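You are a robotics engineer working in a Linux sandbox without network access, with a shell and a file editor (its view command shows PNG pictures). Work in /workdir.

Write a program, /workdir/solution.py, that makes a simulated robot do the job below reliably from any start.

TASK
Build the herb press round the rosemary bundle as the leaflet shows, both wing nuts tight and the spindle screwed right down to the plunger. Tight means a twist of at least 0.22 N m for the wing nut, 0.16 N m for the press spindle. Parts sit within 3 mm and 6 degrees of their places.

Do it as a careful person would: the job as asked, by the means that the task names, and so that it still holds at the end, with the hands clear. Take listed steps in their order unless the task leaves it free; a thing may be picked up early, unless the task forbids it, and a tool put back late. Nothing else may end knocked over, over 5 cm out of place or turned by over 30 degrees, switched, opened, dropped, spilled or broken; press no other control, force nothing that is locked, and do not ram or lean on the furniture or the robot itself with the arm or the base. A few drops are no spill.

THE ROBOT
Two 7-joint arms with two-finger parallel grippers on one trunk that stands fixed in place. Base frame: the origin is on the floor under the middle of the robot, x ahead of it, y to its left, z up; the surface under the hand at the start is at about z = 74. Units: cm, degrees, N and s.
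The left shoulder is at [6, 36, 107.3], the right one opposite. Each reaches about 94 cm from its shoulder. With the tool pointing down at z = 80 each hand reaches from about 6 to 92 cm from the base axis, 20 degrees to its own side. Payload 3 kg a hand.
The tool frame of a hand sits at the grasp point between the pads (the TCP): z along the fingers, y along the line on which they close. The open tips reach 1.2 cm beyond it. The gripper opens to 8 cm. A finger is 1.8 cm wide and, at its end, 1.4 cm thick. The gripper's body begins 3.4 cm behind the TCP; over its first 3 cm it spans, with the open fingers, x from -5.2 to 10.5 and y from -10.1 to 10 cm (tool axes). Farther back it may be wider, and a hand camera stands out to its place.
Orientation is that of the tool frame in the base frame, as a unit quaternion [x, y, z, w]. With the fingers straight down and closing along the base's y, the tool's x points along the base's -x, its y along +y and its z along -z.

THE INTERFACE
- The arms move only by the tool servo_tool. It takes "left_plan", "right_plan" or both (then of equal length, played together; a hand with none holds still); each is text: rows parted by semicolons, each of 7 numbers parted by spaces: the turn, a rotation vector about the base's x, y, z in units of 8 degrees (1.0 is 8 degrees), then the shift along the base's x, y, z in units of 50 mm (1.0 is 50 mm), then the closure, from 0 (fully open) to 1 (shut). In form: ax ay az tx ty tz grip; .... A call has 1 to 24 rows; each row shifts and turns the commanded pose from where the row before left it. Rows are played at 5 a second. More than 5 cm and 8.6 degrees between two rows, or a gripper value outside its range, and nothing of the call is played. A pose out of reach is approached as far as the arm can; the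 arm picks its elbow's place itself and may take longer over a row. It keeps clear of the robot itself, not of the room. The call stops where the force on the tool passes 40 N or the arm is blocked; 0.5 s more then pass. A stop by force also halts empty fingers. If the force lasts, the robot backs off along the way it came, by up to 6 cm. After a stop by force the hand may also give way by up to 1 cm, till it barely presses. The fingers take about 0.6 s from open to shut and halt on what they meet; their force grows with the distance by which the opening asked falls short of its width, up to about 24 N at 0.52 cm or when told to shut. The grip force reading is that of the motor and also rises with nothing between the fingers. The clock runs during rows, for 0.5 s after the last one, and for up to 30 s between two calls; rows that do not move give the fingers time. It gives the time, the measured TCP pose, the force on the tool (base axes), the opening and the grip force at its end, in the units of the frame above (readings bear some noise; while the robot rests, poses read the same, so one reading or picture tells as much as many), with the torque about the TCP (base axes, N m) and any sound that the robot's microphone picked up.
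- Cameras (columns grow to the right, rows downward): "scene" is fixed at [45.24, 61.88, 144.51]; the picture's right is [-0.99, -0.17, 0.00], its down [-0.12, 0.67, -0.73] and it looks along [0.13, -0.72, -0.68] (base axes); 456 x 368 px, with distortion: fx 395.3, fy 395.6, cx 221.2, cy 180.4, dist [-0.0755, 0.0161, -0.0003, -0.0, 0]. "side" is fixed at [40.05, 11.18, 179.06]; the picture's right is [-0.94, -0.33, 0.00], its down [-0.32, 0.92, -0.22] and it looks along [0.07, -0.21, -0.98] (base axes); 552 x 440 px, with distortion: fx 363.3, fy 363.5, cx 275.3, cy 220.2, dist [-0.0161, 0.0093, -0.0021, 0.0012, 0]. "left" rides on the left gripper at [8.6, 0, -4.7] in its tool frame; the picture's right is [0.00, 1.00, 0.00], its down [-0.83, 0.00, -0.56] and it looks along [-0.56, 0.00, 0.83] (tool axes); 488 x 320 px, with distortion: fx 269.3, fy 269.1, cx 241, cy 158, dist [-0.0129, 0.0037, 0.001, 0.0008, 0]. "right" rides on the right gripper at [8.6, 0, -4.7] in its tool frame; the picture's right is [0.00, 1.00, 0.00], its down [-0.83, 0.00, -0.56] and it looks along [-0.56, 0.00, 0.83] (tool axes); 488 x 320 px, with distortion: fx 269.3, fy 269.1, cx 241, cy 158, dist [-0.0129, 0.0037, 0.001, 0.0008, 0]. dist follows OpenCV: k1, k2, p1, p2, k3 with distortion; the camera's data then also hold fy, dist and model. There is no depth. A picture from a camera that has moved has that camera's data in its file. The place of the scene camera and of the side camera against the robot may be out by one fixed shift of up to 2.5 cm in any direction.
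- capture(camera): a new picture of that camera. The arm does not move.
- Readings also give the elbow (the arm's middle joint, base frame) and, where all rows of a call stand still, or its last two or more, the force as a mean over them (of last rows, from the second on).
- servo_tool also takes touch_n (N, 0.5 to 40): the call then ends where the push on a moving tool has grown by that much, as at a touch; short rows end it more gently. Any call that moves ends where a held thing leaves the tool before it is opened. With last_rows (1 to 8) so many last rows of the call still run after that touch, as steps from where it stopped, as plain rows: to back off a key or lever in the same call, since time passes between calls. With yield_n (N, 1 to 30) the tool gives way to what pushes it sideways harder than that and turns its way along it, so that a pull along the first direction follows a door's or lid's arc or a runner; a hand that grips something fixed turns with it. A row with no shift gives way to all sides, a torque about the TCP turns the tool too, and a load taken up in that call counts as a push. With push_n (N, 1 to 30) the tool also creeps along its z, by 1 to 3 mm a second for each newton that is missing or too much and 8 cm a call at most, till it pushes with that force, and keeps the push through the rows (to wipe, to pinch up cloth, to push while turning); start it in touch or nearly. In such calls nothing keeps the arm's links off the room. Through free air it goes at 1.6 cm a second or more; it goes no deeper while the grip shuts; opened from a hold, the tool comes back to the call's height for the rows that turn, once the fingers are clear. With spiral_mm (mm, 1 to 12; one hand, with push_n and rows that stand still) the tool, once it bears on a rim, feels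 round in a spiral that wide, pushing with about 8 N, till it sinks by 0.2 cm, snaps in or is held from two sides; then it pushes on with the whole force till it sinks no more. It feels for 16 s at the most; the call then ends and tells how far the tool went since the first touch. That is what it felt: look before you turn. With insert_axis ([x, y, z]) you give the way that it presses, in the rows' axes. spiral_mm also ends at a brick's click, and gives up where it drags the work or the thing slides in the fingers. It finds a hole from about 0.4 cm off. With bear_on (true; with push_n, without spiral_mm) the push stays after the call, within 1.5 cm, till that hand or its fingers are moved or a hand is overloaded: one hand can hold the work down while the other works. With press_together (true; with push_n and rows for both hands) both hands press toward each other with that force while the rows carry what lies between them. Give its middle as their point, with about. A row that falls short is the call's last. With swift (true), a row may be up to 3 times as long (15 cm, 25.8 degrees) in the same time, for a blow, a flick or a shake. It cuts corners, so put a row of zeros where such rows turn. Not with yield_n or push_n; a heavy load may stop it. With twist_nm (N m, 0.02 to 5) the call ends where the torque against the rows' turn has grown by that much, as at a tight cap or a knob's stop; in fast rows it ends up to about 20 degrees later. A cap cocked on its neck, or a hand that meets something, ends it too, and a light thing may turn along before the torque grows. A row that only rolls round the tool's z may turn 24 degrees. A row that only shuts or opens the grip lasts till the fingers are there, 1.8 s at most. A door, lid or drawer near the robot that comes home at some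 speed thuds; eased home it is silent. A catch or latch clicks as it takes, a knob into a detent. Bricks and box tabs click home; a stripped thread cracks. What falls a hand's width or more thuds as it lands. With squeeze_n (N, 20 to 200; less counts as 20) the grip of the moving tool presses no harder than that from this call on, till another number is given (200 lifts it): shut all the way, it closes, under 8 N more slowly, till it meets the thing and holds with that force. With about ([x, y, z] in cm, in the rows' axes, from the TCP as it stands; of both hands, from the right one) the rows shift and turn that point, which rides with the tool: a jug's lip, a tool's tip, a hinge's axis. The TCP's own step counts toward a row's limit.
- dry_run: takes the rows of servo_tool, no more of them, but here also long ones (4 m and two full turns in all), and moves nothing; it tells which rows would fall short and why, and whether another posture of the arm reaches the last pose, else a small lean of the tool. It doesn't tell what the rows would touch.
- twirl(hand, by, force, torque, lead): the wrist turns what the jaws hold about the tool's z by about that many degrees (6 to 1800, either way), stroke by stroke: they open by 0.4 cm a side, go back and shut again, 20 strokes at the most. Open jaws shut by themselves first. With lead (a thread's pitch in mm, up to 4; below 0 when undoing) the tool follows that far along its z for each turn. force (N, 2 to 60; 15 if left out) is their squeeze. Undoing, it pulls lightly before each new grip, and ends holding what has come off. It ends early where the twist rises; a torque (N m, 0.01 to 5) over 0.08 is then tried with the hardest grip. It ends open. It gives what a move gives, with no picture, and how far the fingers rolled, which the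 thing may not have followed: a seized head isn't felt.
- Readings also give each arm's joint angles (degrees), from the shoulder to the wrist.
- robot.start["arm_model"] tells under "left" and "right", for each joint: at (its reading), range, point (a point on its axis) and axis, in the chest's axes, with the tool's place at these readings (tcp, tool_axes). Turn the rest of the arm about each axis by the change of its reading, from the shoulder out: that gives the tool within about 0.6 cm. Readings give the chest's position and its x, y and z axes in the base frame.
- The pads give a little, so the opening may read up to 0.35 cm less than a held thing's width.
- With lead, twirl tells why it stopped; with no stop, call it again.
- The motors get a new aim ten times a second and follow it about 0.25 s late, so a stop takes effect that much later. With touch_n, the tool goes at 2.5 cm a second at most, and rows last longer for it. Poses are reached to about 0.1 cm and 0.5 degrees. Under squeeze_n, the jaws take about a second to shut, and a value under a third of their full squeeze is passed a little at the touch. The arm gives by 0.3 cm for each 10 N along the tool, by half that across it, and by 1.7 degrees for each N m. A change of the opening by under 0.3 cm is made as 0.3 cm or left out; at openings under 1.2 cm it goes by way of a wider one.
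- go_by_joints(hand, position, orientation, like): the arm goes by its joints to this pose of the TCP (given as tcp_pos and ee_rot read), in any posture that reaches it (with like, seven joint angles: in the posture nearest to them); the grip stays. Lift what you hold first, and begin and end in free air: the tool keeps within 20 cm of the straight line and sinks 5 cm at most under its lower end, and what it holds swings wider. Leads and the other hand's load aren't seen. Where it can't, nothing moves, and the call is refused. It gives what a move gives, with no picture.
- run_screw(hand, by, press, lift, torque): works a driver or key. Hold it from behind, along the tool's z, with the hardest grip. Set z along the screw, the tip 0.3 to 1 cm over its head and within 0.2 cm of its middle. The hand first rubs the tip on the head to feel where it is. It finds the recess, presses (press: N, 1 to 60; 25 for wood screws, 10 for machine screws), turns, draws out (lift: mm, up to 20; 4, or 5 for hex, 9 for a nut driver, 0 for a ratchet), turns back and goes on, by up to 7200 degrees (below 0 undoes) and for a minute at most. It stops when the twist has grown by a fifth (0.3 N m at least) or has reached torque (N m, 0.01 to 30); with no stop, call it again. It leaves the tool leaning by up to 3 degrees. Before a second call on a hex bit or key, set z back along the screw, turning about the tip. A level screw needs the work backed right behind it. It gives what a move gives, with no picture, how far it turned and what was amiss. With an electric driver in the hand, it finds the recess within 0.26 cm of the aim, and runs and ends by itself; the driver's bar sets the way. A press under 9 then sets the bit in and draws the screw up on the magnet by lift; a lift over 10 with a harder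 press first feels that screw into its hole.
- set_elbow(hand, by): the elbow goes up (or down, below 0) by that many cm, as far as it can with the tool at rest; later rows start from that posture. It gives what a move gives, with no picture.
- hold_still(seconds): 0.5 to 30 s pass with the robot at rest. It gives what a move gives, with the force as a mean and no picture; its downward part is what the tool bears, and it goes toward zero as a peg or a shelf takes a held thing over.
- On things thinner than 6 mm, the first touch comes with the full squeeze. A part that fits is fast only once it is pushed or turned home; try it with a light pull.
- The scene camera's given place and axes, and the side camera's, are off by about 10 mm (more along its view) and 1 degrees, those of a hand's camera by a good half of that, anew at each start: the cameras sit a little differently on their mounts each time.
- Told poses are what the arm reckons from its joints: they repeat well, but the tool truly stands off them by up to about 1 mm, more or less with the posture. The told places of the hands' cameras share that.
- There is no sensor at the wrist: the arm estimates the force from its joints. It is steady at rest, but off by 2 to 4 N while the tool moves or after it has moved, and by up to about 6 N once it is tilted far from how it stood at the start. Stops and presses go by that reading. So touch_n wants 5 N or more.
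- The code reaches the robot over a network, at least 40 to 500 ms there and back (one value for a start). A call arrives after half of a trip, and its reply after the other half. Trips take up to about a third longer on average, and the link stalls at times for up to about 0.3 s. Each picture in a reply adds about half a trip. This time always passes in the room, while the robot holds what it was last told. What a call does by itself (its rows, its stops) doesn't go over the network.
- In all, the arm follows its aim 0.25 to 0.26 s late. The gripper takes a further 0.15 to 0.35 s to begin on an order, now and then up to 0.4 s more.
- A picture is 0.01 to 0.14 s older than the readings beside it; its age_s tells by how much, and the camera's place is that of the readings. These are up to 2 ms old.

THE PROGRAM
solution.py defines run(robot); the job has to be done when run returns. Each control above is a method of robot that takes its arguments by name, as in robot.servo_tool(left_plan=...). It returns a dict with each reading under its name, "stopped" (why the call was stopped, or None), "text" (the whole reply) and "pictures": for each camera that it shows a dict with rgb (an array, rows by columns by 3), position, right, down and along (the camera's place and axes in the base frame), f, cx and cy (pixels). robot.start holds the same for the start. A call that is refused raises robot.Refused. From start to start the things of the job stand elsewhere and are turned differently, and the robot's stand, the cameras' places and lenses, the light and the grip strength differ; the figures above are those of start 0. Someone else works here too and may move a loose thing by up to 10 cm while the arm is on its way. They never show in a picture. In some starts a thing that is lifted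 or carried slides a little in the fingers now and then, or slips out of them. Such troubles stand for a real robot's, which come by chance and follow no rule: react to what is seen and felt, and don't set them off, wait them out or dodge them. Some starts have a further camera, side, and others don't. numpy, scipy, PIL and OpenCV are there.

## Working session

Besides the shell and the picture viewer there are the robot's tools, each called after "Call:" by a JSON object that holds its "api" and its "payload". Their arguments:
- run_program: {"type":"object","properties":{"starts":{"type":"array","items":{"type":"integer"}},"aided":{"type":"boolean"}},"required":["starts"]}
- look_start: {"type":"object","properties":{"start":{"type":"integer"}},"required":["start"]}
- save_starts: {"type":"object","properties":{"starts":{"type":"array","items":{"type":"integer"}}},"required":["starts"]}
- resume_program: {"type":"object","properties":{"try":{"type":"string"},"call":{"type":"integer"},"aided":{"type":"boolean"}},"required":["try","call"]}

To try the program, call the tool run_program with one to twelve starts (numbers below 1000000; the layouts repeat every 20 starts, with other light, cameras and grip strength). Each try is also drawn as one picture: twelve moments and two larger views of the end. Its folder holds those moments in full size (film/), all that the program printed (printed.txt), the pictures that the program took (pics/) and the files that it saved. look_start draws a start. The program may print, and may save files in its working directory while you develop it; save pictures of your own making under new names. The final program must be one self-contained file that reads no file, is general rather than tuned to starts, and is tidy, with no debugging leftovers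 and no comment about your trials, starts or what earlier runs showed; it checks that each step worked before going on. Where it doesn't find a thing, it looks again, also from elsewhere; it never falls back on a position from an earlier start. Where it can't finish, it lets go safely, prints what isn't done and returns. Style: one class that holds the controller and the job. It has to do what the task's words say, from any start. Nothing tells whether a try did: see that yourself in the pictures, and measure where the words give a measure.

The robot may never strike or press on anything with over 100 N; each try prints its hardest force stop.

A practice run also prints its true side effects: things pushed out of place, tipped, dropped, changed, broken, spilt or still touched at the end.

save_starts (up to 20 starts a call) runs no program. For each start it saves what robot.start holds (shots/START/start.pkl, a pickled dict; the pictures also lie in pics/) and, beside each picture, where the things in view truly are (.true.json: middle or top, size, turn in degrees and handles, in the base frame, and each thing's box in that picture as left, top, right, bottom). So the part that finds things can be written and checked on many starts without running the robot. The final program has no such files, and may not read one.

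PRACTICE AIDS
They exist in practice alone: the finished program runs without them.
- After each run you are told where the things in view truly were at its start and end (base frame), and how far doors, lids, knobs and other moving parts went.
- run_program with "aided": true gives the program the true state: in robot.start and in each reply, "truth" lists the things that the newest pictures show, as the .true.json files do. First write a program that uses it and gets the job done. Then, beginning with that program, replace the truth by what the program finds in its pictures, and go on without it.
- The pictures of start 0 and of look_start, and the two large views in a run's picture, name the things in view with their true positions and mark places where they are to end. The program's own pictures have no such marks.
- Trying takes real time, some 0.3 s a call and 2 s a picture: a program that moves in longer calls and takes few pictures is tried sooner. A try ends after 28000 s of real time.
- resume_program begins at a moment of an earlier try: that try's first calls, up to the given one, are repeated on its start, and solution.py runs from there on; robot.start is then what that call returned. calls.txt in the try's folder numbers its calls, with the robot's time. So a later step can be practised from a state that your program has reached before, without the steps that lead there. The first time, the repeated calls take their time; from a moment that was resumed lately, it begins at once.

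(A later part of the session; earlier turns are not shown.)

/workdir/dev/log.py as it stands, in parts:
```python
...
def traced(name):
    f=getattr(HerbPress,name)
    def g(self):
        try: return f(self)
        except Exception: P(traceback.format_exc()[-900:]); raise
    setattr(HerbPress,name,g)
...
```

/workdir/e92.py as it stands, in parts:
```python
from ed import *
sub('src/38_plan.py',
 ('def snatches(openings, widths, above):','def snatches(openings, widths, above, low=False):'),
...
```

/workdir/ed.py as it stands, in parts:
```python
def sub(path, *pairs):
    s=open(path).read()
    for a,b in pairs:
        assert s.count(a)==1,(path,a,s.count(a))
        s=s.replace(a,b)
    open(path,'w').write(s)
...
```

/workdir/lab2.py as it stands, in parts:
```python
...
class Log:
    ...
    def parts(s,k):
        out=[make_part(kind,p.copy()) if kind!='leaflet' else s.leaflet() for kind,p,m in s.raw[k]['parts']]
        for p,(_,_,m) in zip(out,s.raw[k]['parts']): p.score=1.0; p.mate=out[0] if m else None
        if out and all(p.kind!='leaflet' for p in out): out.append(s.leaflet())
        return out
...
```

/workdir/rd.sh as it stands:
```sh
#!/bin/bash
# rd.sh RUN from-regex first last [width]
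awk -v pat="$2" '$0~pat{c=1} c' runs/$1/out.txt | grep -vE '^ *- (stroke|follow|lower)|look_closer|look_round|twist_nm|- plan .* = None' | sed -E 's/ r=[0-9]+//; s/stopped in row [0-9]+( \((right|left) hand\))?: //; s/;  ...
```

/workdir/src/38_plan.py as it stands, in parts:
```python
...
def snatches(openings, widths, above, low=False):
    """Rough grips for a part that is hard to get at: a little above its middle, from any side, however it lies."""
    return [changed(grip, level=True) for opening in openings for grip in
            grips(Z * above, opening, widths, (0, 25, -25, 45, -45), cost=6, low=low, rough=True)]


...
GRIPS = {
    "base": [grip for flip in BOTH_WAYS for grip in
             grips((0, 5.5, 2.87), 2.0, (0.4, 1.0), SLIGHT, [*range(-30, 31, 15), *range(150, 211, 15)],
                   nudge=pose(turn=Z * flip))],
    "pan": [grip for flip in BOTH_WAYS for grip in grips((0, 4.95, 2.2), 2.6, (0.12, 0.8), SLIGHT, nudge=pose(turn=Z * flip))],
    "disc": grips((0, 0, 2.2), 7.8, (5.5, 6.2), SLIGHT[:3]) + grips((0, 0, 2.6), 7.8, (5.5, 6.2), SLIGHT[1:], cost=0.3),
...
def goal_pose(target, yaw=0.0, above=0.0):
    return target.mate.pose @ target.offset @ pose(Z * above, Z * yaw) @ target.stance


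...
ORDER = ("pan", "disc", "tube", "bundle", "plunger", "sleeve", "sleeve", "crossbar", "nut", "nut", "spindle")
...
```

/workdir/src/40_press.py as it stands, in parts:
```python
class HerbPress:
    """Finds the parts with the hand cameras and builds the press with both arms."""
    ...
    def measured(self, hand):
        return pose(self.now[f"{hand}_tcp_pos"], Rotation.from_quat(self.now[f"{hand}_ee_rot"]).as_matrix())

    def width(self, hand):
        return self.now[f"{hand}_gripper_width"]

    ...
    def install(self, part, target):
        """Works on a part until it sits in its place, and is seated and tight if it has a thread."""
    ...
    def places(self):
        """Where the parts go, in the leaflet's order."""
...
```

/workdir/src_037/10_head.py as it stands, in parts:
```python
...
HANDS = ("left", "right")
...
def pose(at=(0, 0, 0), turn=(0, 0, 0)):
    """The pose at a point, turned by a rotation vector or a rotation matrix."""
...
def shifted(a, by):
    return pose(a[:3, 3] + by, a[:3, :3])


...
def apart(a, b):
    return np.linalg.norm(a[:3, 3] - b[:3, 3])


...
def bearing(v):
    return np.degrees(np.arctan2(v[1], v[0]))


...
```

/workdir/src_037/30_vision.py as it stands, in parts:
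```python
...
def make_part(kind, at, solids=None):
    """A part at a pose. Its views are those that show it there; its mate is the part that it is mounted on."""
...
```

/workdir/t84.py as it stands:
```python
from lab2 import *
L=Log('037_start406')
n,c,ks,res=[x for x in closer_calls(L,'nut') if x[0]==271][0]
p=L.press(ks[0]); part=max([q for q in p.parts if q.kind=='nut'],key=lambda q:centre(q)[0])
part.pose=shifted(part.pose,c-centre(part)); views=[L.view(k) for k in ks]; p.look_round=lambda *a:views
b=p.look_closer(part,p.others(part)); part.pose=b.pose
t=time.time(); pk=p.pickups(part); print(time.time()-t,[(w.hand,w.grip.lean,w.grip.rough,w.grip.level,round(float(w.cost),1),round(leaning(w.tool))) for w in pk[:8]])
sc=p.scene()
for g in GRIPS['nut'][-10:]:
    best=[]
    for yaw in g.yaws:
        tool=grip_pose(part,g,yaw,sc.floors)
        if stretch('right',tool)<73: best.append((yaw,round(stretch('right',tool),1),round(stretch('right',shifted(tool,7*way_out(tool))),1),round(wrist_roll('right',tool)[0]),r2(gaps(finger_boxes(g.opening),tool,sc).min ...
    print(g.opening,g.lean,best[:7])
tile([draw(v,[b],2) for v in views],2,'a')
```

View /workdir/v/a.png

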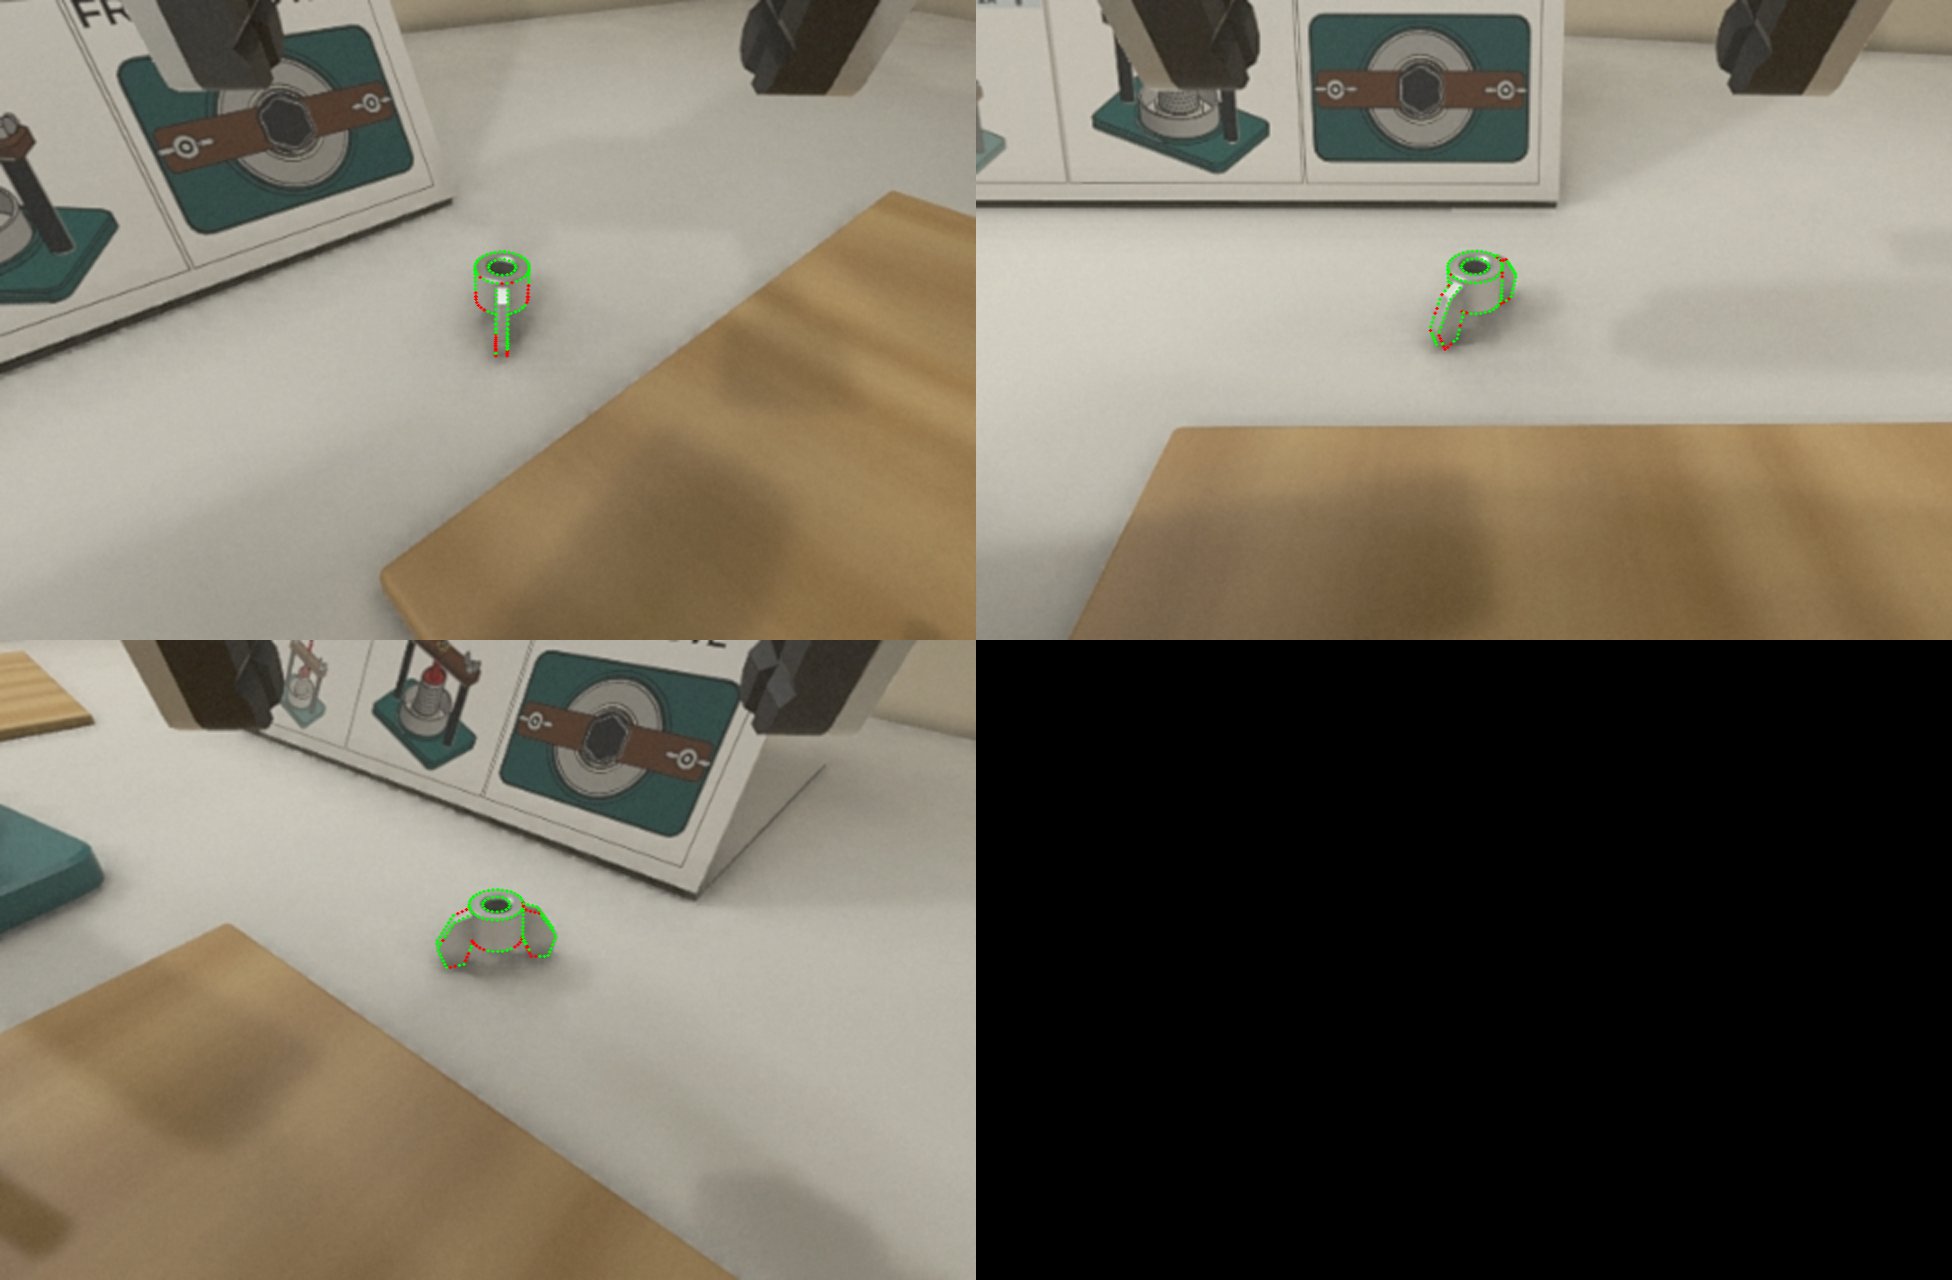

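```bash
cd /workdir && python - <<'EOF'
from ed import *
sub('src/38_plan.py',('(0, 25, -25, 45, -45), cost=6, low=low','(0, 21, -21, 32, -32, 45, -45), cost=6, low=low'))
EOF
python t84.py | sed 's/np.float64//g' | cut -c1-400 | head -1; ls dev; cat dev/znut.py | head -60; ls runs | grep -E "^03[345]" | head -20
```

```text
0.5487465858459473 [('right', -21, True, True, 11.4, 21), ('right', -21, True, True, 11.9, 21), ('right', -21, True, True, 12.2, 21)]
base0.py
collect1.py
collect2.py
collect3.py
exp1.py
exp2.py
exp3.py
exp4.py
exp5.py
exp6.py
exp7.py
exp8.py
exp9.py
log.py
quiet.py
vis0.py
zdrop.py
znut.py


def build(self):
    self.first_look()
    target = self.places()[8]
    target = changed(target, mate=changed(self.part('right board')), offset=pose((8, 3, 9)), thread=None)
    for part in [p for p in self.loose() if p.kind == 'nut']:
        P('NUT', err(part))
        for k in range(5):
            self.clear_doubts()
            if part.score < SURE and not self.find(part): P('LOST'); break
            if part.pose[2, 2] > 0.9: P('UPRIGHT after', k, err(part)); print('upright after', k); break
            pickups = self.pickups(part)
            plans = ((goal, self.plan(part, pickups, goal)) for goal in chain(self.stopovers(part, target), [None]))
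            goal, way = next((plan for plan in plans if plan[1]), (None, None))
            if goal: P('STANCE', round(angle_between(goal.stance[:3, 2], Z)))
            if not way: self.make_room(part)
            elif self.pick(part, way) and goal and self.put(goal): self.let_go(goal)
            elif self.holding(): self.set_down(target)
HerbPress.build = build
HerbPress.ledges = lambda self, nut: []
traced('build')
033_start320
033_start321
033_start323
033_start325
033_start326
033_start328
033_start331
033_start332
033_start333
033_start336
033_start338
033_start339
034_start340
034_start341
034_start342
034_start343
034_start344
034_start345
034_start346
034_start347
```

```bash
cd /workdir && grep -ln "resume\|pickle.load" *.py dev/*.py 2>/dev/null | head -20; ls *.py | tr '\n' ' '; ls runs | grep -iv "_start[0-9]*$" | head -20; cat build.py
```

```text
dump.py
lab.py
lab2.py
show.py
t28.py
t29.py
t3.py
t30.py
t4.py
t5.py
t6.py
t62.py
t63.py
t7.py
t_ba.py
t_cal.py
t_dim.py
an.py build.py dump.py dv.py e1.py e90.py e91.py e92.py ed.py fk.py lab.py lab2.py lg.py mosaic.py show.py solution.py t1.py t10.py t11.py t12.py t13.py t14.py t15.py t16.py t17.py t18.py t19.py t2.py t20.py t21.py t22.py t23.py t24.py t25.py t26.py t27.py t28.py t29.py t3.py t30.py t31.py t32.py t33.py t34.py t35.py t36.py t37.py t38.py t39.py t4.py t40.py t41.py t42.py t43.py t44.py t45.py t46.py t47.py t48.py t5.py t50.py t51.py t52.py t53.py t54.py t55.py t56.py t57.py t58.py t59.py t6.py t60.py t61.py t62.py t63.py t64.py t65.py t66.py t67.py t68.py t69.py t7.py t70.py t71.py t72.py t73.py t74.py t75.py t8.py t80.py t81.py t82.py t83.py t84.py t9.py t9b.py t_ba.py t_cal.py t_dim.py import sys,glob
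parts=sys.argv[1:]
out=''
for p in parts:
    for f in sorted(glob.glob(p)): out+=open(f).read()
open('solution.py','w').write(out)
compile(out,'solution.py','exec')
```

```bash
cd /workdir && sed -n 1,60p t62.py; echo ------; sed -n 1,40p t63.py; ls runs | tail -60 | tr '\n' ' '; grep -l "RESUME\|restore" runs/*/solution.py | head
```

```text
import re,glob,pickle,sys,numpy as np
from lab2 import *
for d in sorted(glob.glob('runs/02[1-9]_*')):
    if not os.path.exists(d+'/log.pkl'): continue
    T=open(d+'/out.txt').read().split('\n'); raw=None
    for i,l in enumerate(T):
        if '> grasp nut' in l and 'glean 70 ' in l:
            blk=T[i:i+14]; c=next((x for x in blk if '- confirm' in x),None); s=next((x for x in blk if 'squeeze_n' in x),None)
            e=next((k for k,x in enumerate(blk) if '< grasp' in x),99)
            if not c or not s or blk.index(s)>e: continue
            if raw is None: raw=pickle.load(open(d+'/log.pkl','rb'))['views']
            no=int(re.search(r'view(\d+)',c).group(1))
            est=np.array(re.search(r'nut \[([^\]]*)\]',c).group(1).split(),float); er=np.array(re.search(r'ERR \[([^\]]*)\]',c).group(1).split(),float)
            P=min((p for k,p,m in raw[no]['parts'] if k=='nut'),key=lambda p:np.linalg.norm(p[:3,3]-est))
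            ax=unit(P[:3,2]*[1,1,0]); sd=np.cross(Z,ax)
            p=np.array(eval(re.search(r'p=(\[[^\]]*\])',s).group(1))); F=eval(re.search(r'F=(\[[^\]]*\])',s).group(1))
            w=float(re.search(r'w=([\d.]+)',s).group(1)); g=float(re.search(r'g=([\d.]+)',s).group(1))
            tt=re.search(r'ttilt (\d+) yaw (-?\d+)/(-?\d+)',c)
            rel=p-(est-er); nxt=' '.join(T[i:i+len(blk)+4]); 
            print(d[5:],f"along {rel@ax:.2f} side {rel@sd:.2f} z {p[2]:.2f} zc {(est-er)[2]:.1f} errax {er@ax:.2f} tilt {tt.group(1)} dyaw {wrap(int(tt.group(2))-int(tt.group(3)),180):.0f} w {w} g {g} Fz {F[2]}", 'FAIL' if w<1.3 else 'odd' if w<3.5 else '', 'slip' if 'left the tool' in ' '.join(T[i+blk.index(s)+1:i+blk.index(s)+4]) else '')
------
import re,glob,pickle,sys,numpy as np
from lab2 import *
for d in sorted(glob.glob('runs/02[1-9]_*')):
    if not os.path.exists(d+'/log.pkl'): continue
    T=open(d+'/out.txt').read().split('\n'); raw=None
    for i,l in enumerate(T):
        if '> grasp nut' in l and re.search(r'glean -?(90|106|123) at .0.0 0.0 1.4',l):
            blk=T[i:i+14]; c=next((x for x in blk if '- confirm' in x),None); s=next((x for x in blk if 'squeeze_n' in x),None)
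            e=next((k for k,x in enumerate(blk) if '< grasp' in x),99)
            if not c or not s or blk.index(s)>e: continue
            if raw is None: raw=pickle.load(open(d+'/log.pkl','rb'))['views']
            no=int(re.search(r'view(\d+)',c).group(1))
            est=np.array(re.search(r'nut \[([^\]]*)\]',c).group(1).split(),float); er=np.array(re.search(r'ERR \[([^\]]*)\]',c).group(1).split(),float)
            P=min((p for k,p,m in raw[no]['parts'] if k=='nut'),key=lambda p:np.linalg.norm(p[:3,3]-est))
            ax=unit(P[:3,2]*[1,1,0]); sd=np.cross(Z,ax)
            p=np.array(eval(re.search(r'p=(\[[^\]]*\])',s).group(1))); F=eval(re.search(r'F=(\[[^\]]*\])',s).group(1))
            w=float(re.search(r'w=([\d.]+)',s).group(1)); g=float(re.search(r'g=([\d.]+)',s).group(1))
            tt=re.search(r'ttilt (\d+) yaw (-?\d+)/(-?\d+)',c)
            rel=p-(est-er); nxt=' '.join(T[i:i+len(blk)+4]); 
            print(d[5:],re.search(r'glean \S+',l).group(0),f"along {rel@ax:.2f} side {rel@sd:.2f} z {p[2]:.2f} zc {(est-er)[2]:.1f} errax {er@ax:.2f} tilt {tt.group(1)} dyaw {wrap(int(tt.group(2))-int(tt.group(3)),180):.0f} w {w} g {g} Fz {F[2]}", 'FAIL' if w<1.3 else 'odd' if w<3.5 else '', 'slip' if 'left the tool' in ' '.join(T[i+blk.index(s)+1:i+blk.index(s)+4]) else '')
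032_start314 032_start315 032_start317 032_start319 033_start320 033_start321 033_start323 033_start325 033_start326 033_start328 033_start331 033_start332 033_start333 033_start336 033_start338 033_start339 034_start340 034_start341 034_start342 034_start343 034_start344 034_start345 034_start346 034_start347 034_start348 034_start349 034_start350 034_start351 035_start360 035_start361 035_start363 035_start364 035_start367 035_start368 035_start369 035_start371 036_start381 036_start383 036_start385 036_start386 036_start387 036_start388 036_start390 036_start391 036_start392 036_start395 036_start396 036_start398 037_start400 037_start401 037_start402 037_start403 037_start404 037_start405 037_start406 037_start407 037_start408 037_start409 037_start413 037_start415 
```

```bash
cd /workdir && cat > mkresume.py <<'EOF'
"""mkresume.py RUN:CALL:KIND[:held] ... -> dev/zresume.py"""
import sys,base64,zlib
from lab2 import *
states={}
for a in sys.argv[1:]:
    run,call,kind,*held=a.split(':'); call=int(call); L=Log(run)
    t=[float(l.split()[1]) for l in open(L.dir+'/calls.txt') if l.split()[0]==str(call)][0]
    after=next(r for r in L.raw if r['n']>call) if not held else [r for r in L.raw if r['n']<=call][-1]
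    states[t]=dict(bias=L.d['bias'],mounts=L.d['mounts'],white=L.d['white'],leaflet=L.d['leaflet'],parts=after['parts'],kind=kind,hand=after['hand'],held=after['held'] if held else None)
blob=base64.b64encode(zlib.compress(pickle.dumps(states))).decode()
open('dev/zresume.py','w').write('''

import base64, zlib
STATES = pickle.loads(zlib.decompress(base64.b64decode(%r)))
def build(self):
    s = STATES[min(STATES, key=lambda t: abs(t - self.now['time_s']))]
    self.bias, self.mounts, self.white, self.working = s['bias'], s['mounts'], s['white'], s['hand']
    for kind, at, mounted in s['parts']:
        c = s['leaflet']
        part = make_part(kind, at.copy()) if kind != 'leaflet' else Record(**{**c, 'solids': [Record(**x) for x in c['solids']]})
        part.score, part.mate = 1.0, self.parts[0] if mounted else None
        self.parts.append(part)
    self.closure = {h: 0.0 if self.width(h) > 7.8 else 1.0 if self.now[h + '_finger_force'] > 6 else 1 - self.width(h) / 8 for h in HANDS}
    self.aim = {h: shifted(self.measured(h), -self.bias[h]) for h in HANDS}
    done = sum(p.mate is not None for p in self.parts)
    self.undone = list(ORDER[done:])
    first = min((p for p in self.loose() if p.kind == s['kind']), key=lambda p: apart(p.pose, self.aim[s['hand']]))
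    for count, (kind, target) in enumerate(list(zip(ORDER, self.places()))[done:]):
        loose = [part for part in self.loose() if part.kind == kind]
        part = max(loose, key=lambda part: part.score + 0.2 * part.pose[2, 2])
        if count == 0:
            part, part.score = first, float(s['held'] is not None)
            if s['held']:
                h = s['hand']
                self.aim[h] = self.measured(h)
                self.load = Record(part=part, hand=h, grip=GRIPS[kind][0], held=s['held'][1], taken=self.aim[h])
                part.pose = goal_pose(target, bearing(part.pose[:, 0]) - bearing(goal_pose(target)[:, 0]))
        self.install(part, target)
        self.undone.pop(0)
        if count == 0: break
HerbPress.build = build
traced('build')
''' % blob)
print({t:(s['kind'],s['hand']) for t,s in states.items()})
EOF
python mkresume.py 037_start402:144:plunger 037_start406:259:nut 037_start406:251:nut:held && python build.py 'src/*.py' dev/log.py dev/zresume.py
```

```text
{272.2: ('plunger', 'left'), 496.2: ('nut', 'right'), 477.0: ('nut', 'right')}
```

Call:
{"api": "resume_program", "payload": {"try": "037_start402", "call": 144, "aided": true}}

```text
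start 402: the program ran to its end; ended at 529 s after 137 calls; force stops 0; side effects: none; picture: runs/038_start402/film.png
truly, at the start (base frame, cm): press base middle [59.2, 6.9, 81.5], turned -162.0 degrees; drip pan middle [41.6, 32.2, 76.4], turned 89.0 degrees; drain disc middle [61.1, 45.4, 75.8], turned 11.0 degrees; sieve tube middle [52.5, 36.2, 77.8], turned -72.0 degrees; rosemary bundle middle [61.4, 36.2, 77.3], turned -134.0 degrees; red plunger middle [61.3, 27.1, 76.5], turned 116.0 degrees; wooden crossbar middle [44.9, -23.6, 75.7], turned 104.0 degrees; black sleeve middle [63.3, -22.2, 80.3], turned -99.0 degrees; black sleeve middle [62.2, -29.1, 80.3], turned -99.0 degrees; wing nut middle [54.5, -18.2, 75.6], turned -127.0 degrees; wing nut middle [56.0, -29.5, 75.6], turned -130.0 degrees; press spindle middle [72.4, -31.3, 75.9], turned 174.0 degrees; parts board middle [55.0, -30.0, 76.1], turned -99.0 degrees; parts board middle [51.7, 36.3, 74.4], turned -90.0 degrees; leaflet middle [87.5, 0.1, 87.3], turned -93.0 degrees
truly, at the end (base frame, cm): press base middle [59.2, 6.9, 81.5], turned -162.0 degrees; drip pan middle [59.2, 6.8, 77.2], turned 103.0 degrees; drain disc middle [59.2, 6.8, 77.0], turned -35.0 degrees; sieve tube middle [59.2, 6.7, 80.2], turned -50.0 degrees; rosemary bundle middle [59.2, 6.7, 79.7], turned -117.0 degrees; red plunger middle [59.1, 6.7, 83.9], turned -80.0 degrees; wooden crossbar middle [44.9, -23.6, 75.7], turned 104.0 degrees; black sleeve middle [63.3, -22.2, 80.3], turned -99.0 degrees; black sleeve middle [62.2, -29.1, 80.3], turned -99.0 degrees; wing nut middle [54.5, -18.2, 75.6], turned -127.0 degrees; wing nut middle [56.0, -29.5, 75.6], turned -130.0 degrees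; press spindle middle [72.4, -31.3, 75.9], turned 174.0 degrees; parts board middle [51.7, 36.3, 74.4], turned -90.0 degrees; parts board middle [55.0, -30.0, 76.1], turned -99.0 degrees; folded teal t-shirt middle [60.4, 74.6, 76.9], turned -89.0 degrees; folded grey t-shirt middle [62.1, 75.1, 74.9], turned -91.0 degrees
Not fitted: sleeve, sleeve, crossbar, nut, nut, spindle.
t 528.9 real 1387 MB 170
```

Call:
{"api": "resume_program", "payload": {"try": "037_start406", "call": 251, "aided": true}}

```text
start 406: the program ran to its end; ended at 694 s after 102 calls; force stops 0; side effects: none; picture: runs/039_start406/film.png
truly, at the start (base frame, cm): press base middle [71.8, -2.2, 81.5], turned 108.0 degrees; drip pan middle [57.2, 23.2, 76.4], turned 96.0 degrees; drain disc middle [53.4, 40.1, 75.7], turned -138.0 degrees; sieve tube middle [54.3, 12.6, 77.5], turned -79.0 degrees; rosemary bundle middle [79.1, 30.3, 77.3], turned 176.0 degrees; red plunger middle [79.1, 19.4, 76.5], turned -163.0 degrees; wooden crossbar middle [59.4, -37.8, 75.7], turned 115.0 degrees; black sleeve middle [75.5, -22.1, 80.3], turned -80.0 degrees; black sleeve middle [76.7, -29.0, 80.3], turned -80.0 degrees; wing nut middle [62.1, -22.3, 75.6], turned -58.0 degrees; wing nut middle [67.6, -32.1, 75.9], turned -80.0 degrees; press spindle middle [69.8, -40.8, 76.4], turned 114.0 degrees; parts board middle [70.2, -32.2, 76.1], turned -80.0 degrees; parts board middle [69.1, 26.7, 74.4], turned -89.0 degrees
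truly, at the end (base frame, cm): press base middle [71.8, -2.2, 81.5], turned 108.0 degrees; drip pan middle [71.8, -2.3, 77.2], turned 118.0 degrees; drain disc middle [71.8, -2.3, 77.0], turned -141.0 degrees; sieve tube middle [71.9, -2.2, 80.2], turned -107.0 degrees; rosemary bundle middle [71.9, -2.2, 79.7], turned -163.0 degrees; red plunger middle [71.8, -2.2, 83.9], turned -142.0 degrees; wooden crossbar middle [71.9, -2.2, 87.5], turned 108.0 degrees; black sleeve middle [69.4, 5.1, 81.1], turned -107.0 degrees; black sleeve middle [74.3, -9.7, 81.1], turned -88.0 degrees; wing nut middle [61.9, -22.1, 75.6], turned -58.0 degrees; wing nut middle [74.2, -9.7, 89.1], turned -119.0 degrees; press spindle middle [70.2, -40.6, 76.3], turned 70.0 degrees; parts board middle [70.2, -32.2, 76.1], turned -80.0 degrees; parts board middle [69.1, 26.7, 74.4], turned -89.0 degrees
Not fitted: nut, spindle.
t 694.4 real 2217 MB 195
```

Call:
{"api": "resume_program", "payload": {"try": "037_start406", "call": 259, "aided": true}}

```text
start 406: the program ran to its end; ended at 883 s after 190 calls; force stops 0; side effects: none; picture: runs/040_start406/film.png
truly, at the start (base frame, cm): press base middle [71.8, -2.2, 81.5], turned 108.0 degrees; drip pan middle [57.2, 23.2, 76.4], turned 96.0 degrees; drain disc middle [53.4, 40.1, 75.7], turned -138.0 degrees; sieve tube middle [54.3, 12.6, 77.5], turned -79.0 degrees; rosemary bundle middle [79.1, 30.3, 77.3], turned 176.0 degrees; red plunger middle [79.1, 19.4, 76.5], turned -163.0 degrees; wooden crossbar middle [59.4, -37.8, 75.7], turned 115.0 degrees; black sleeve middle [75.5, -22.1, 80.3], turned -80.0 degrees; black sleeve middle [76.7, -29.0, 80.3], turned -80.0 degrees; wing nut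 middle [62.1, -22.3, 75.6], turned -58.0 degrees; wing nut middle [67.6, -32.1, 75.9], turned -80.0 degrees; press spindle middle [69.8, -40.8, 76.4], turned 114.0 degrees; parts board middle [70.2, -32.2, 76.1], turned -80.0 degrees; parts board middle [69.1, 26.7, 74.4], turned -89.0 degrees
truly, at the end (base frame, cm): press base middle [71.8, -2.2, 81.5], turned 108.0 degrees; drip pan middle [71.9, -2.2, 77.2], turned 117.0 degrees; drain disc middle [72.0, -2.2, 77.0], turned -141.0 degrees; sieve tube middle [72.0, -2.2, 80.2], turned -107.0 degrees; red plunger middle [72.1, -2.2, 83.9], turned -142.0 degrees; wooden crossbar middle [71.8, -2.3, 87.5], turned 107.0 degrees; black sleeve middle [69.5, 5.2, 81.1], turned -108.0 degrees; black sleeve middle [74.2, -9.7, 81.1], turned -87.0 degrees; wing nut middle [61.9, -22.1, 75.6], turned -58.0 degrees; wing nut middle [74.2, -9.7, 89.1], turned 78.0 degrees; press spindle middle [70.2, -40.6, 76.3], turned 70.0 degrees; parts board middle [70.1, -32.2, 76.1], turned -80.0 degrees; parts board middle [69.1, 26.7, 74.4], turned -89.0 degrees
Not fitted: nut, spindle.
t 882.8 real 1550 MB 178
```

```bash
cd /workdir; ./rd.sh 038_start402 'install' 1 200 170 | grep -vE '^ *\. [0-9]+ [lr][0-9]+ +(\{.touch_n.: [0-9]+\} )?p=[^S]*$' | head -90
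```

```text
> install plunger [59.09 6.95 87.40] tilt 0.2 sc 0.00 ERR [-1.01 -4.65 7.70] ttilt 68 on tube [0.0 0.0 5.0] t=272.2 n=0
  > find plunger [59.09 6.95 87.40] tilt 0.2 sc 0.00 ERR [-1.01 -4.65 7.70] ttilt 68 t=272.2 n=0
  < find = True plunger [59.60 9.41 78.63] tilt 117.0 ERR [-0.50 -2.19 -1.07] ttilt 68
  > make_room plunger [59.60 9.41 78.63] tilt 117.0 ERR [-0.50 -2.19 -1.07] ttilt 68 t=281.6 n=6
  < make_room = None 
  > find plunger [59.60 9.41 78.63] tilt 117.0 sc 0.00 ERR [-0.50 -2.19 -1.07] ttilt 68 t=281.6 n=6
  < find = True plunger [60.08 11.63 79.74] tilt 66.8 ERR [-0.02 0.03 0.04] ttilt 68
  - plan plunger list38 = way(l [60.2 12.4 80.1] lean 67 roll 101 str 53 glean 0 at [0.0 0.0 2.6] cost 0.7) 
  > grasp plunger way(l [60.2 12.4 80.1] lean 67 roll 101 str 53 glean 0 at [0.0 0.0 2.6] cost 0.7) t=301.6 n=14
    - confirm plunger view6 = True plunger [60.09 11.63 79.72] tilt 66.7 ERR [-0.01 0.03 0.02] ttilt 68 rate 1.02
    . 20 l1 {'squeeze_n': 200} p=[60.35, 12.41, 80.13] F=[-2.6, 2.4, 3.0] M=0.2 w=1.67 g=30.0  
  < grasp = True 
  - measure_load view7 = True plunger [61.16 16.66 82.85] tilt 66.6 ERR [0.06 0.26 0.25] ttilt 76 held [0.29 -0.02 2.62] ax [-0.00 0.00 -1.00] 1.15 []
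  > put on tube [0.0 0.0 5.0] t=325.4 n=22
    - measure_load view8 = True plunger [59.20 6.85 87.47] tilt 0.2 ERR [-0.10 0.05 0.27] ttilt 10 held [0.29 -0.02 2.62] ax [-0.00 0.00 -1.00] 1.14 []
    > insert left [59.34 6.68 84.92] on tube [0.0 0.0 5.0] [0.00 0.00 0.00] t=334.8 n=27
        . 29 l11 {'touch_n': 6} p=[59.44, 6.76, 85.36] F=[-1.7, 0.3, 1.0] M=0.09 w=1.67 g=30.3 STOP touch; 
        . 30 l4 {'touch_n': 6} p=[59.43, 6.79, 85.36] F=[-2.2, 1.0, -0.3] M=0.09 w=1.67 g=30.1 STOP touch; 
      - is_fast left = False 
    < insert = False 
    - measure_load view9 = True plunger [59.11 6.84 87.38] tilt 0.1 ERR [0.01 0.14 0.28] ttilt 10 held [0.29 -0.02 2.62] ax [-0.00 0.00 -1.00] 1.13 []
    - confirm tube view9 = True tube [59.08 6.77 80.20] tilt 0.0 ERR [-0.02 -0.13 -0.00] ttilt 0 rate 0.89
    > insert left [59.00 6.50 84.92] on tube [0.0 0.0 5.0] [0.00 0.00 0.00 0.15 0.00 0.00 -0.15 -0.00 -0.00 0.00 0.15 0.00 -0.00 -0.15 -0.00] t=349.2 n=36
        . 38 l11 {'touch_n': 6} p=[59.0, 6.5, 85.41] F=[-0.8, 0.0, -1.1] M=-0.01 w=1.67 g=30.2 STOP touch; 
        . 39 l5 {'touch_n': 6} p=[58.99, 6.47, 85.4] F=[-0.7, -0.1, -1.0] M=-0.08 w=1.67 g=30.2 STOP touch; 
        . 41 l11 {'touch_n': 6} p=[59.13, 6.46, 85.37] F=[-1.1, -0.2, -0.1] M=0.13 w=1.67 g=30.0 STOP touch; 
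        . 42 l5 {'touch_n': 6} p=[59.14, 6.42, 85.36] F=[-0.8, -0.4, -0.8] M=-0.12 w=1.67 g=30.0 STOP touch; 
        . 44 l11 {'touch_n': 6} p=[58.89, 6.43, 85.38] F=[-0.4, -0.7, -0.3] M=0.09 w=1.67 g=30.4 STOP touch; 
        . 45 l5 {'touch_n': 6} p=[58.87, 6.44, 85.37] F=[-0.8, -1.3, 0.2] M=-0.04 w=1.67 g=30.1 STOP touch; 
        . 47 l11 {'touch_n': 6} p=[59.01, 6.58, 85.41] F=[-2.5, -0.6, 0.3] M=0.09 w=1.67 g=30.3 STOP touch; 
        . 48 l5 {'touch_n': 6} p=[59.01, 6.55, 85.41] F=[-2.3, -0.5, -0.2] M=0.14 w=1.67 g=29.8 STOP touch; 
        . 50 l11 {'touch_n': 6} p=[59.05, 6.28, 85.35] F=[-1.8, 0.2, -0.3] M=0.09 w=1.67 g=29.7 STOP touch; 
        . 51 l4 {'touch_n': 6} p=[59.05, 6.28, 85.35] F=[-1.5, 0.3, 0.0] M=-0.01 w=1.67 g=29.6 STOP touch; 
      - is_fast left = False 
    < insert = False 
    - measure_load view10 = True plunger [59.00 6.75 87.37] tilt 0.2 ERR [0.00 -0.05 0.37] ttilt 9 held [0.29 -0.02 2.62] ax [-0.00 0.00 -1.00] 1.15 []
    - confirm tube view10 = True tube [59.13 6.76 80.20] tilt 0.0 ERR [-0.07 0.06 -0.00] ttilt 0 rate 1.1
    > insert left [58.86 6.84 84.92] on tube [0.0 0.0 5.0] [0.00 0.00 0.00 0.15 0.00 0.00 -0.15 -0.00 -0.00 0.00 0.15 0.00 -0.00 -0.15 -0.00] t=385.0 n=57
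        . 59 l11 {'touch_n': 6} p=[58.86, 6.78, 85.39] F=[-2.0, 0.6, 0.4] M=0.0 w=1.67 g=29.7 STOP touch; 
        . 60 l5 {'touch_n': 6} p=[58.91, 6.81, 85.39] F=[-2.6, 0.8, 0.9] M=-0.04 w=1.67 g=30.5 STOP touch; 
        . 62 l11 {'touch_n': 6} p=[59.0, 6.82, 85.4] F=[-1.0, 0.0, 0.8] M=-0.07 w=1.67 g=29.7 STOP touch; 
        . 63 l5 {'touch_n': 6} p=[59.04, 6.85, 85.39] F=[-1.4, -0.1, 0.1] M=0.08 w=1.67 g=30.0 STOP touch; 
        . 65 l11 {'touch_n': 6} p=[58.72, 6.78, 85.34] F=[-1.0, -0.6, 0.9] M=0.03 w=1.67 g=29.9 STOP touch; 
        . 66 l4 {'touch_n': 6} p=[58.72, 6.78, 85.34] F=[-1.0, -0.7, 1.1] M=0.02 w=1.67 g=29.3 STOP touch; 
        . 68 l11 {'touch_n': 6} p=[58.85, 6.95, 85.35] F=[0.3, -1.0, 0.8] M=0.09 w=1.67 g=29.6 STOP touch; 
        . 69 l4 {'touch_n': 6} p=[58.86, 6.96, 85.35] F=[0.4, -1.0, 0.0] M=-0.01 w=1.67 g=29.9 STOP touch; 
        . 71 l11 {'touch_n': 6} p=[58.86, 6.7, 85.35] F=[-0.8, -0.5, 0.8] M=0.07 w=1.67 g=29.0 STOP touch; 
        . 72 l4 {'touch_n': 6} p=[58.86, 6.71, 85.34] F=[-0.8, -0.4, 0.4] M=0.06 w=1.67 g=30.2 STOP touch; 
      - is_fast left = False 
    < insert = False 
    . 76 elbow left [26.81, 31.4, 132.11] t=416.4 ['left hand out of reach, approached as far as the arm can: row 1']
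    MISSED view11 nut [54.52 -18.16 75.68] tilt 92.6 sc 0.00 ERR [0.02 0.04 0.08] ttilt 90
    - measure_load view11 = True plunger [59.16 6.72 87.38] tilt 0.2 ERR [-0.04 0.12 0.28] ttilt 9 held [0.29 -0.02 2.62] ax [-0.00 0.00 -1.00] 1.17 [0.07]
    - confirm tube view11 = True tube [59.15 6.72 80.20] tilt 0.0 ERR [-0.05 0.02 -0.00] ttilt 0 rate 1.05
    > insert left [58.99 6.48 84.92] on tube [0.0 0.0 5.0] [0.00 0.00 0.00 0.15 0.00 0.00 -0.15 -0.00 -0.00 0.00 0.15 0.00 -0.00 -0.15 -0.00] t=420.9 n=79
        . 81 l11 {'touch_n': 6} p=[59.0, 6.41, 85.37] F=[-1.3, 0.7, 1.0] M=0.05 w=1.67 g=30.1 STOP touch; 
        . 82 l5 {'touch_n': 6} p=[59.0, 6.39, 85.36] F=[-1.5, 0.9, 0.4] M=-0.04 w=1.67 g=29.9 STOP touch; 
        . 84 l11 {'touch_n': 6} p=[59.11, 6.42, 85.39] F=[-3.5, 0.6, 0.5] M=0.11 w=1.67 g=30.1 STOP touch; 
        . 85 l5 {'touch_n': 6} p=[59.12, 6.39, 85.38] F=[-3.6, 0.5, 0.2] M=0.1 w=1.67 g=29.7 STOP touch; 
        . 87 l11 {'touch_n': 6} p=[58.86, 6.44, 85.34] F=[-1.6, 0.2, 0.3] M=0.05 w=1.67 g=30.1 STOP touch; 
        . 88 l4 {'touch_n': 6} p=[58.86, 6.42, 85.34] F=[-1.6, 0.2, -0.8] M=0.0 w=1.67 g=30.1 STOP touch; 
        . 90 l11 {'touch_n': 6} p=[59.01, 6.62, 85.67] F=[-2.4, -0.5, -0.6] M=-0.07 w=1.67 g=29.7 STOP touch; 
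        . 91 l7 {'touch_n': 6} p=[59.02, 6.61, 85.37] F=[-2.0, 0.4, 0.7] M=-0.03 w=1.67 g=29.6 STOP touch; 
        . 93 l11 {'touch_n': 6} p=[58.96, 6.36, 85.33] F=[-0.4, 0.0, 1.3] M=0.13 w=1.67 g=29.5 STOP touch; 
        . 94 l4 {'touch_n': 6} p=[58.97, 6.33, 85.33] F=[-0.2, -0.2, 0.9] M=0.13 w=1.67 g=29.2 STOP touch; 
      - is_fast left = False 
    < insert = False 
  < put = False 
  > set_down on tube [0.0 0.0 5.0] t=451.0 n=96
    > put on left board [-10.0 -7.0 0.8] t=451.0 n=96
      - measure_load view12 = True plunger [58.51 26.23 79.39] tilt 0.4 ERR [0.01 0.13 0.29] ttilt 9 held [0.29 -0.02 2.62] ax [-0.00 0.00 -1.00] 1.00 []
      > insert left [58.50 25.98 77.72] on left board [-10.0 -7.0 0.8] [0.00 0.00 0.00] t=457.0 n=100
          . 102 l5 {'touch_n': 6} p=[58.58, 25.99, 77.99] F=[-2.4, -1.6, -0.8] M=0.12 w=1.67 g=30.2 STOP touch; 
          . 103 l3 {'touch_n': 6} p=[58.62, 25.98, 77.99] F=[-2.6, -1.4, -0.8] M=0.03 w=1.67 g=30.0 STOP touch; 
      < insert = True 
    < put = True 
    > let_go on left board [-10.0 -7.0 0.8] t=461.9 n=103
      - confirm plunger view13 = True plunger [58.71 25.99 76.50] tilt 0.0 ERR [-0.09 -0.01 -0.00] ttilt 0 rate 1.12
    < let_go = None 
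  < set_down = None 
  > find nut [54.52 -18.16 75.68] tilt 92.6 sc 0.00 ERR [0.02 0.04 0.08] ttilt 90 t=466.4 n=107
        . 113 elbow right [20.01, -32.58, 136.59] t=482.3 ['right hand out of reach, approached as far as the arm can: row 1']
  < find = True nut [54.54 -18.19 75.62] tilt 89.6 ERR [0.04 0.01 0.02] ttilt 90
  - plan plunger list393 = way(l [58.7 26.0 77.4] lean 0 roll 14 str 46 glean 0 at [0.0 0.0 2.6] cost 0.4) 
  > grasp plunger way(l [58.7 26.0 77.4] lean 0 roll 14 str 46 glean 0 at [0.0 0.0 2.6] cost 0.4) t=496.0 n=118
    - confirm plunger view17 = True plunger [58.68 26.00 76.50] tilt 0.0 ERR [-0.12 -0.00 -0.00] ttilt 0 rate 1.13
    . 123 l1 {'squeeze_n': 200} p=[58.68, 25.97, 77.45] F=[-0.3, -0.4, 0.4] M=0.03 w=1.8 g=29.8  
  < grasp = True 
  - measure_load view18 = True plunger [58.65 26.00 82.57] tilt 0.1 ERR [-0.05 0.00 0.07] ttilt 0 held [0.00 0.00 2.60] ax [0.00 -0.00 -1.00] 1.18 []
  > put on tube [0.0 0.0 5.0] t=509.7 n=125
```

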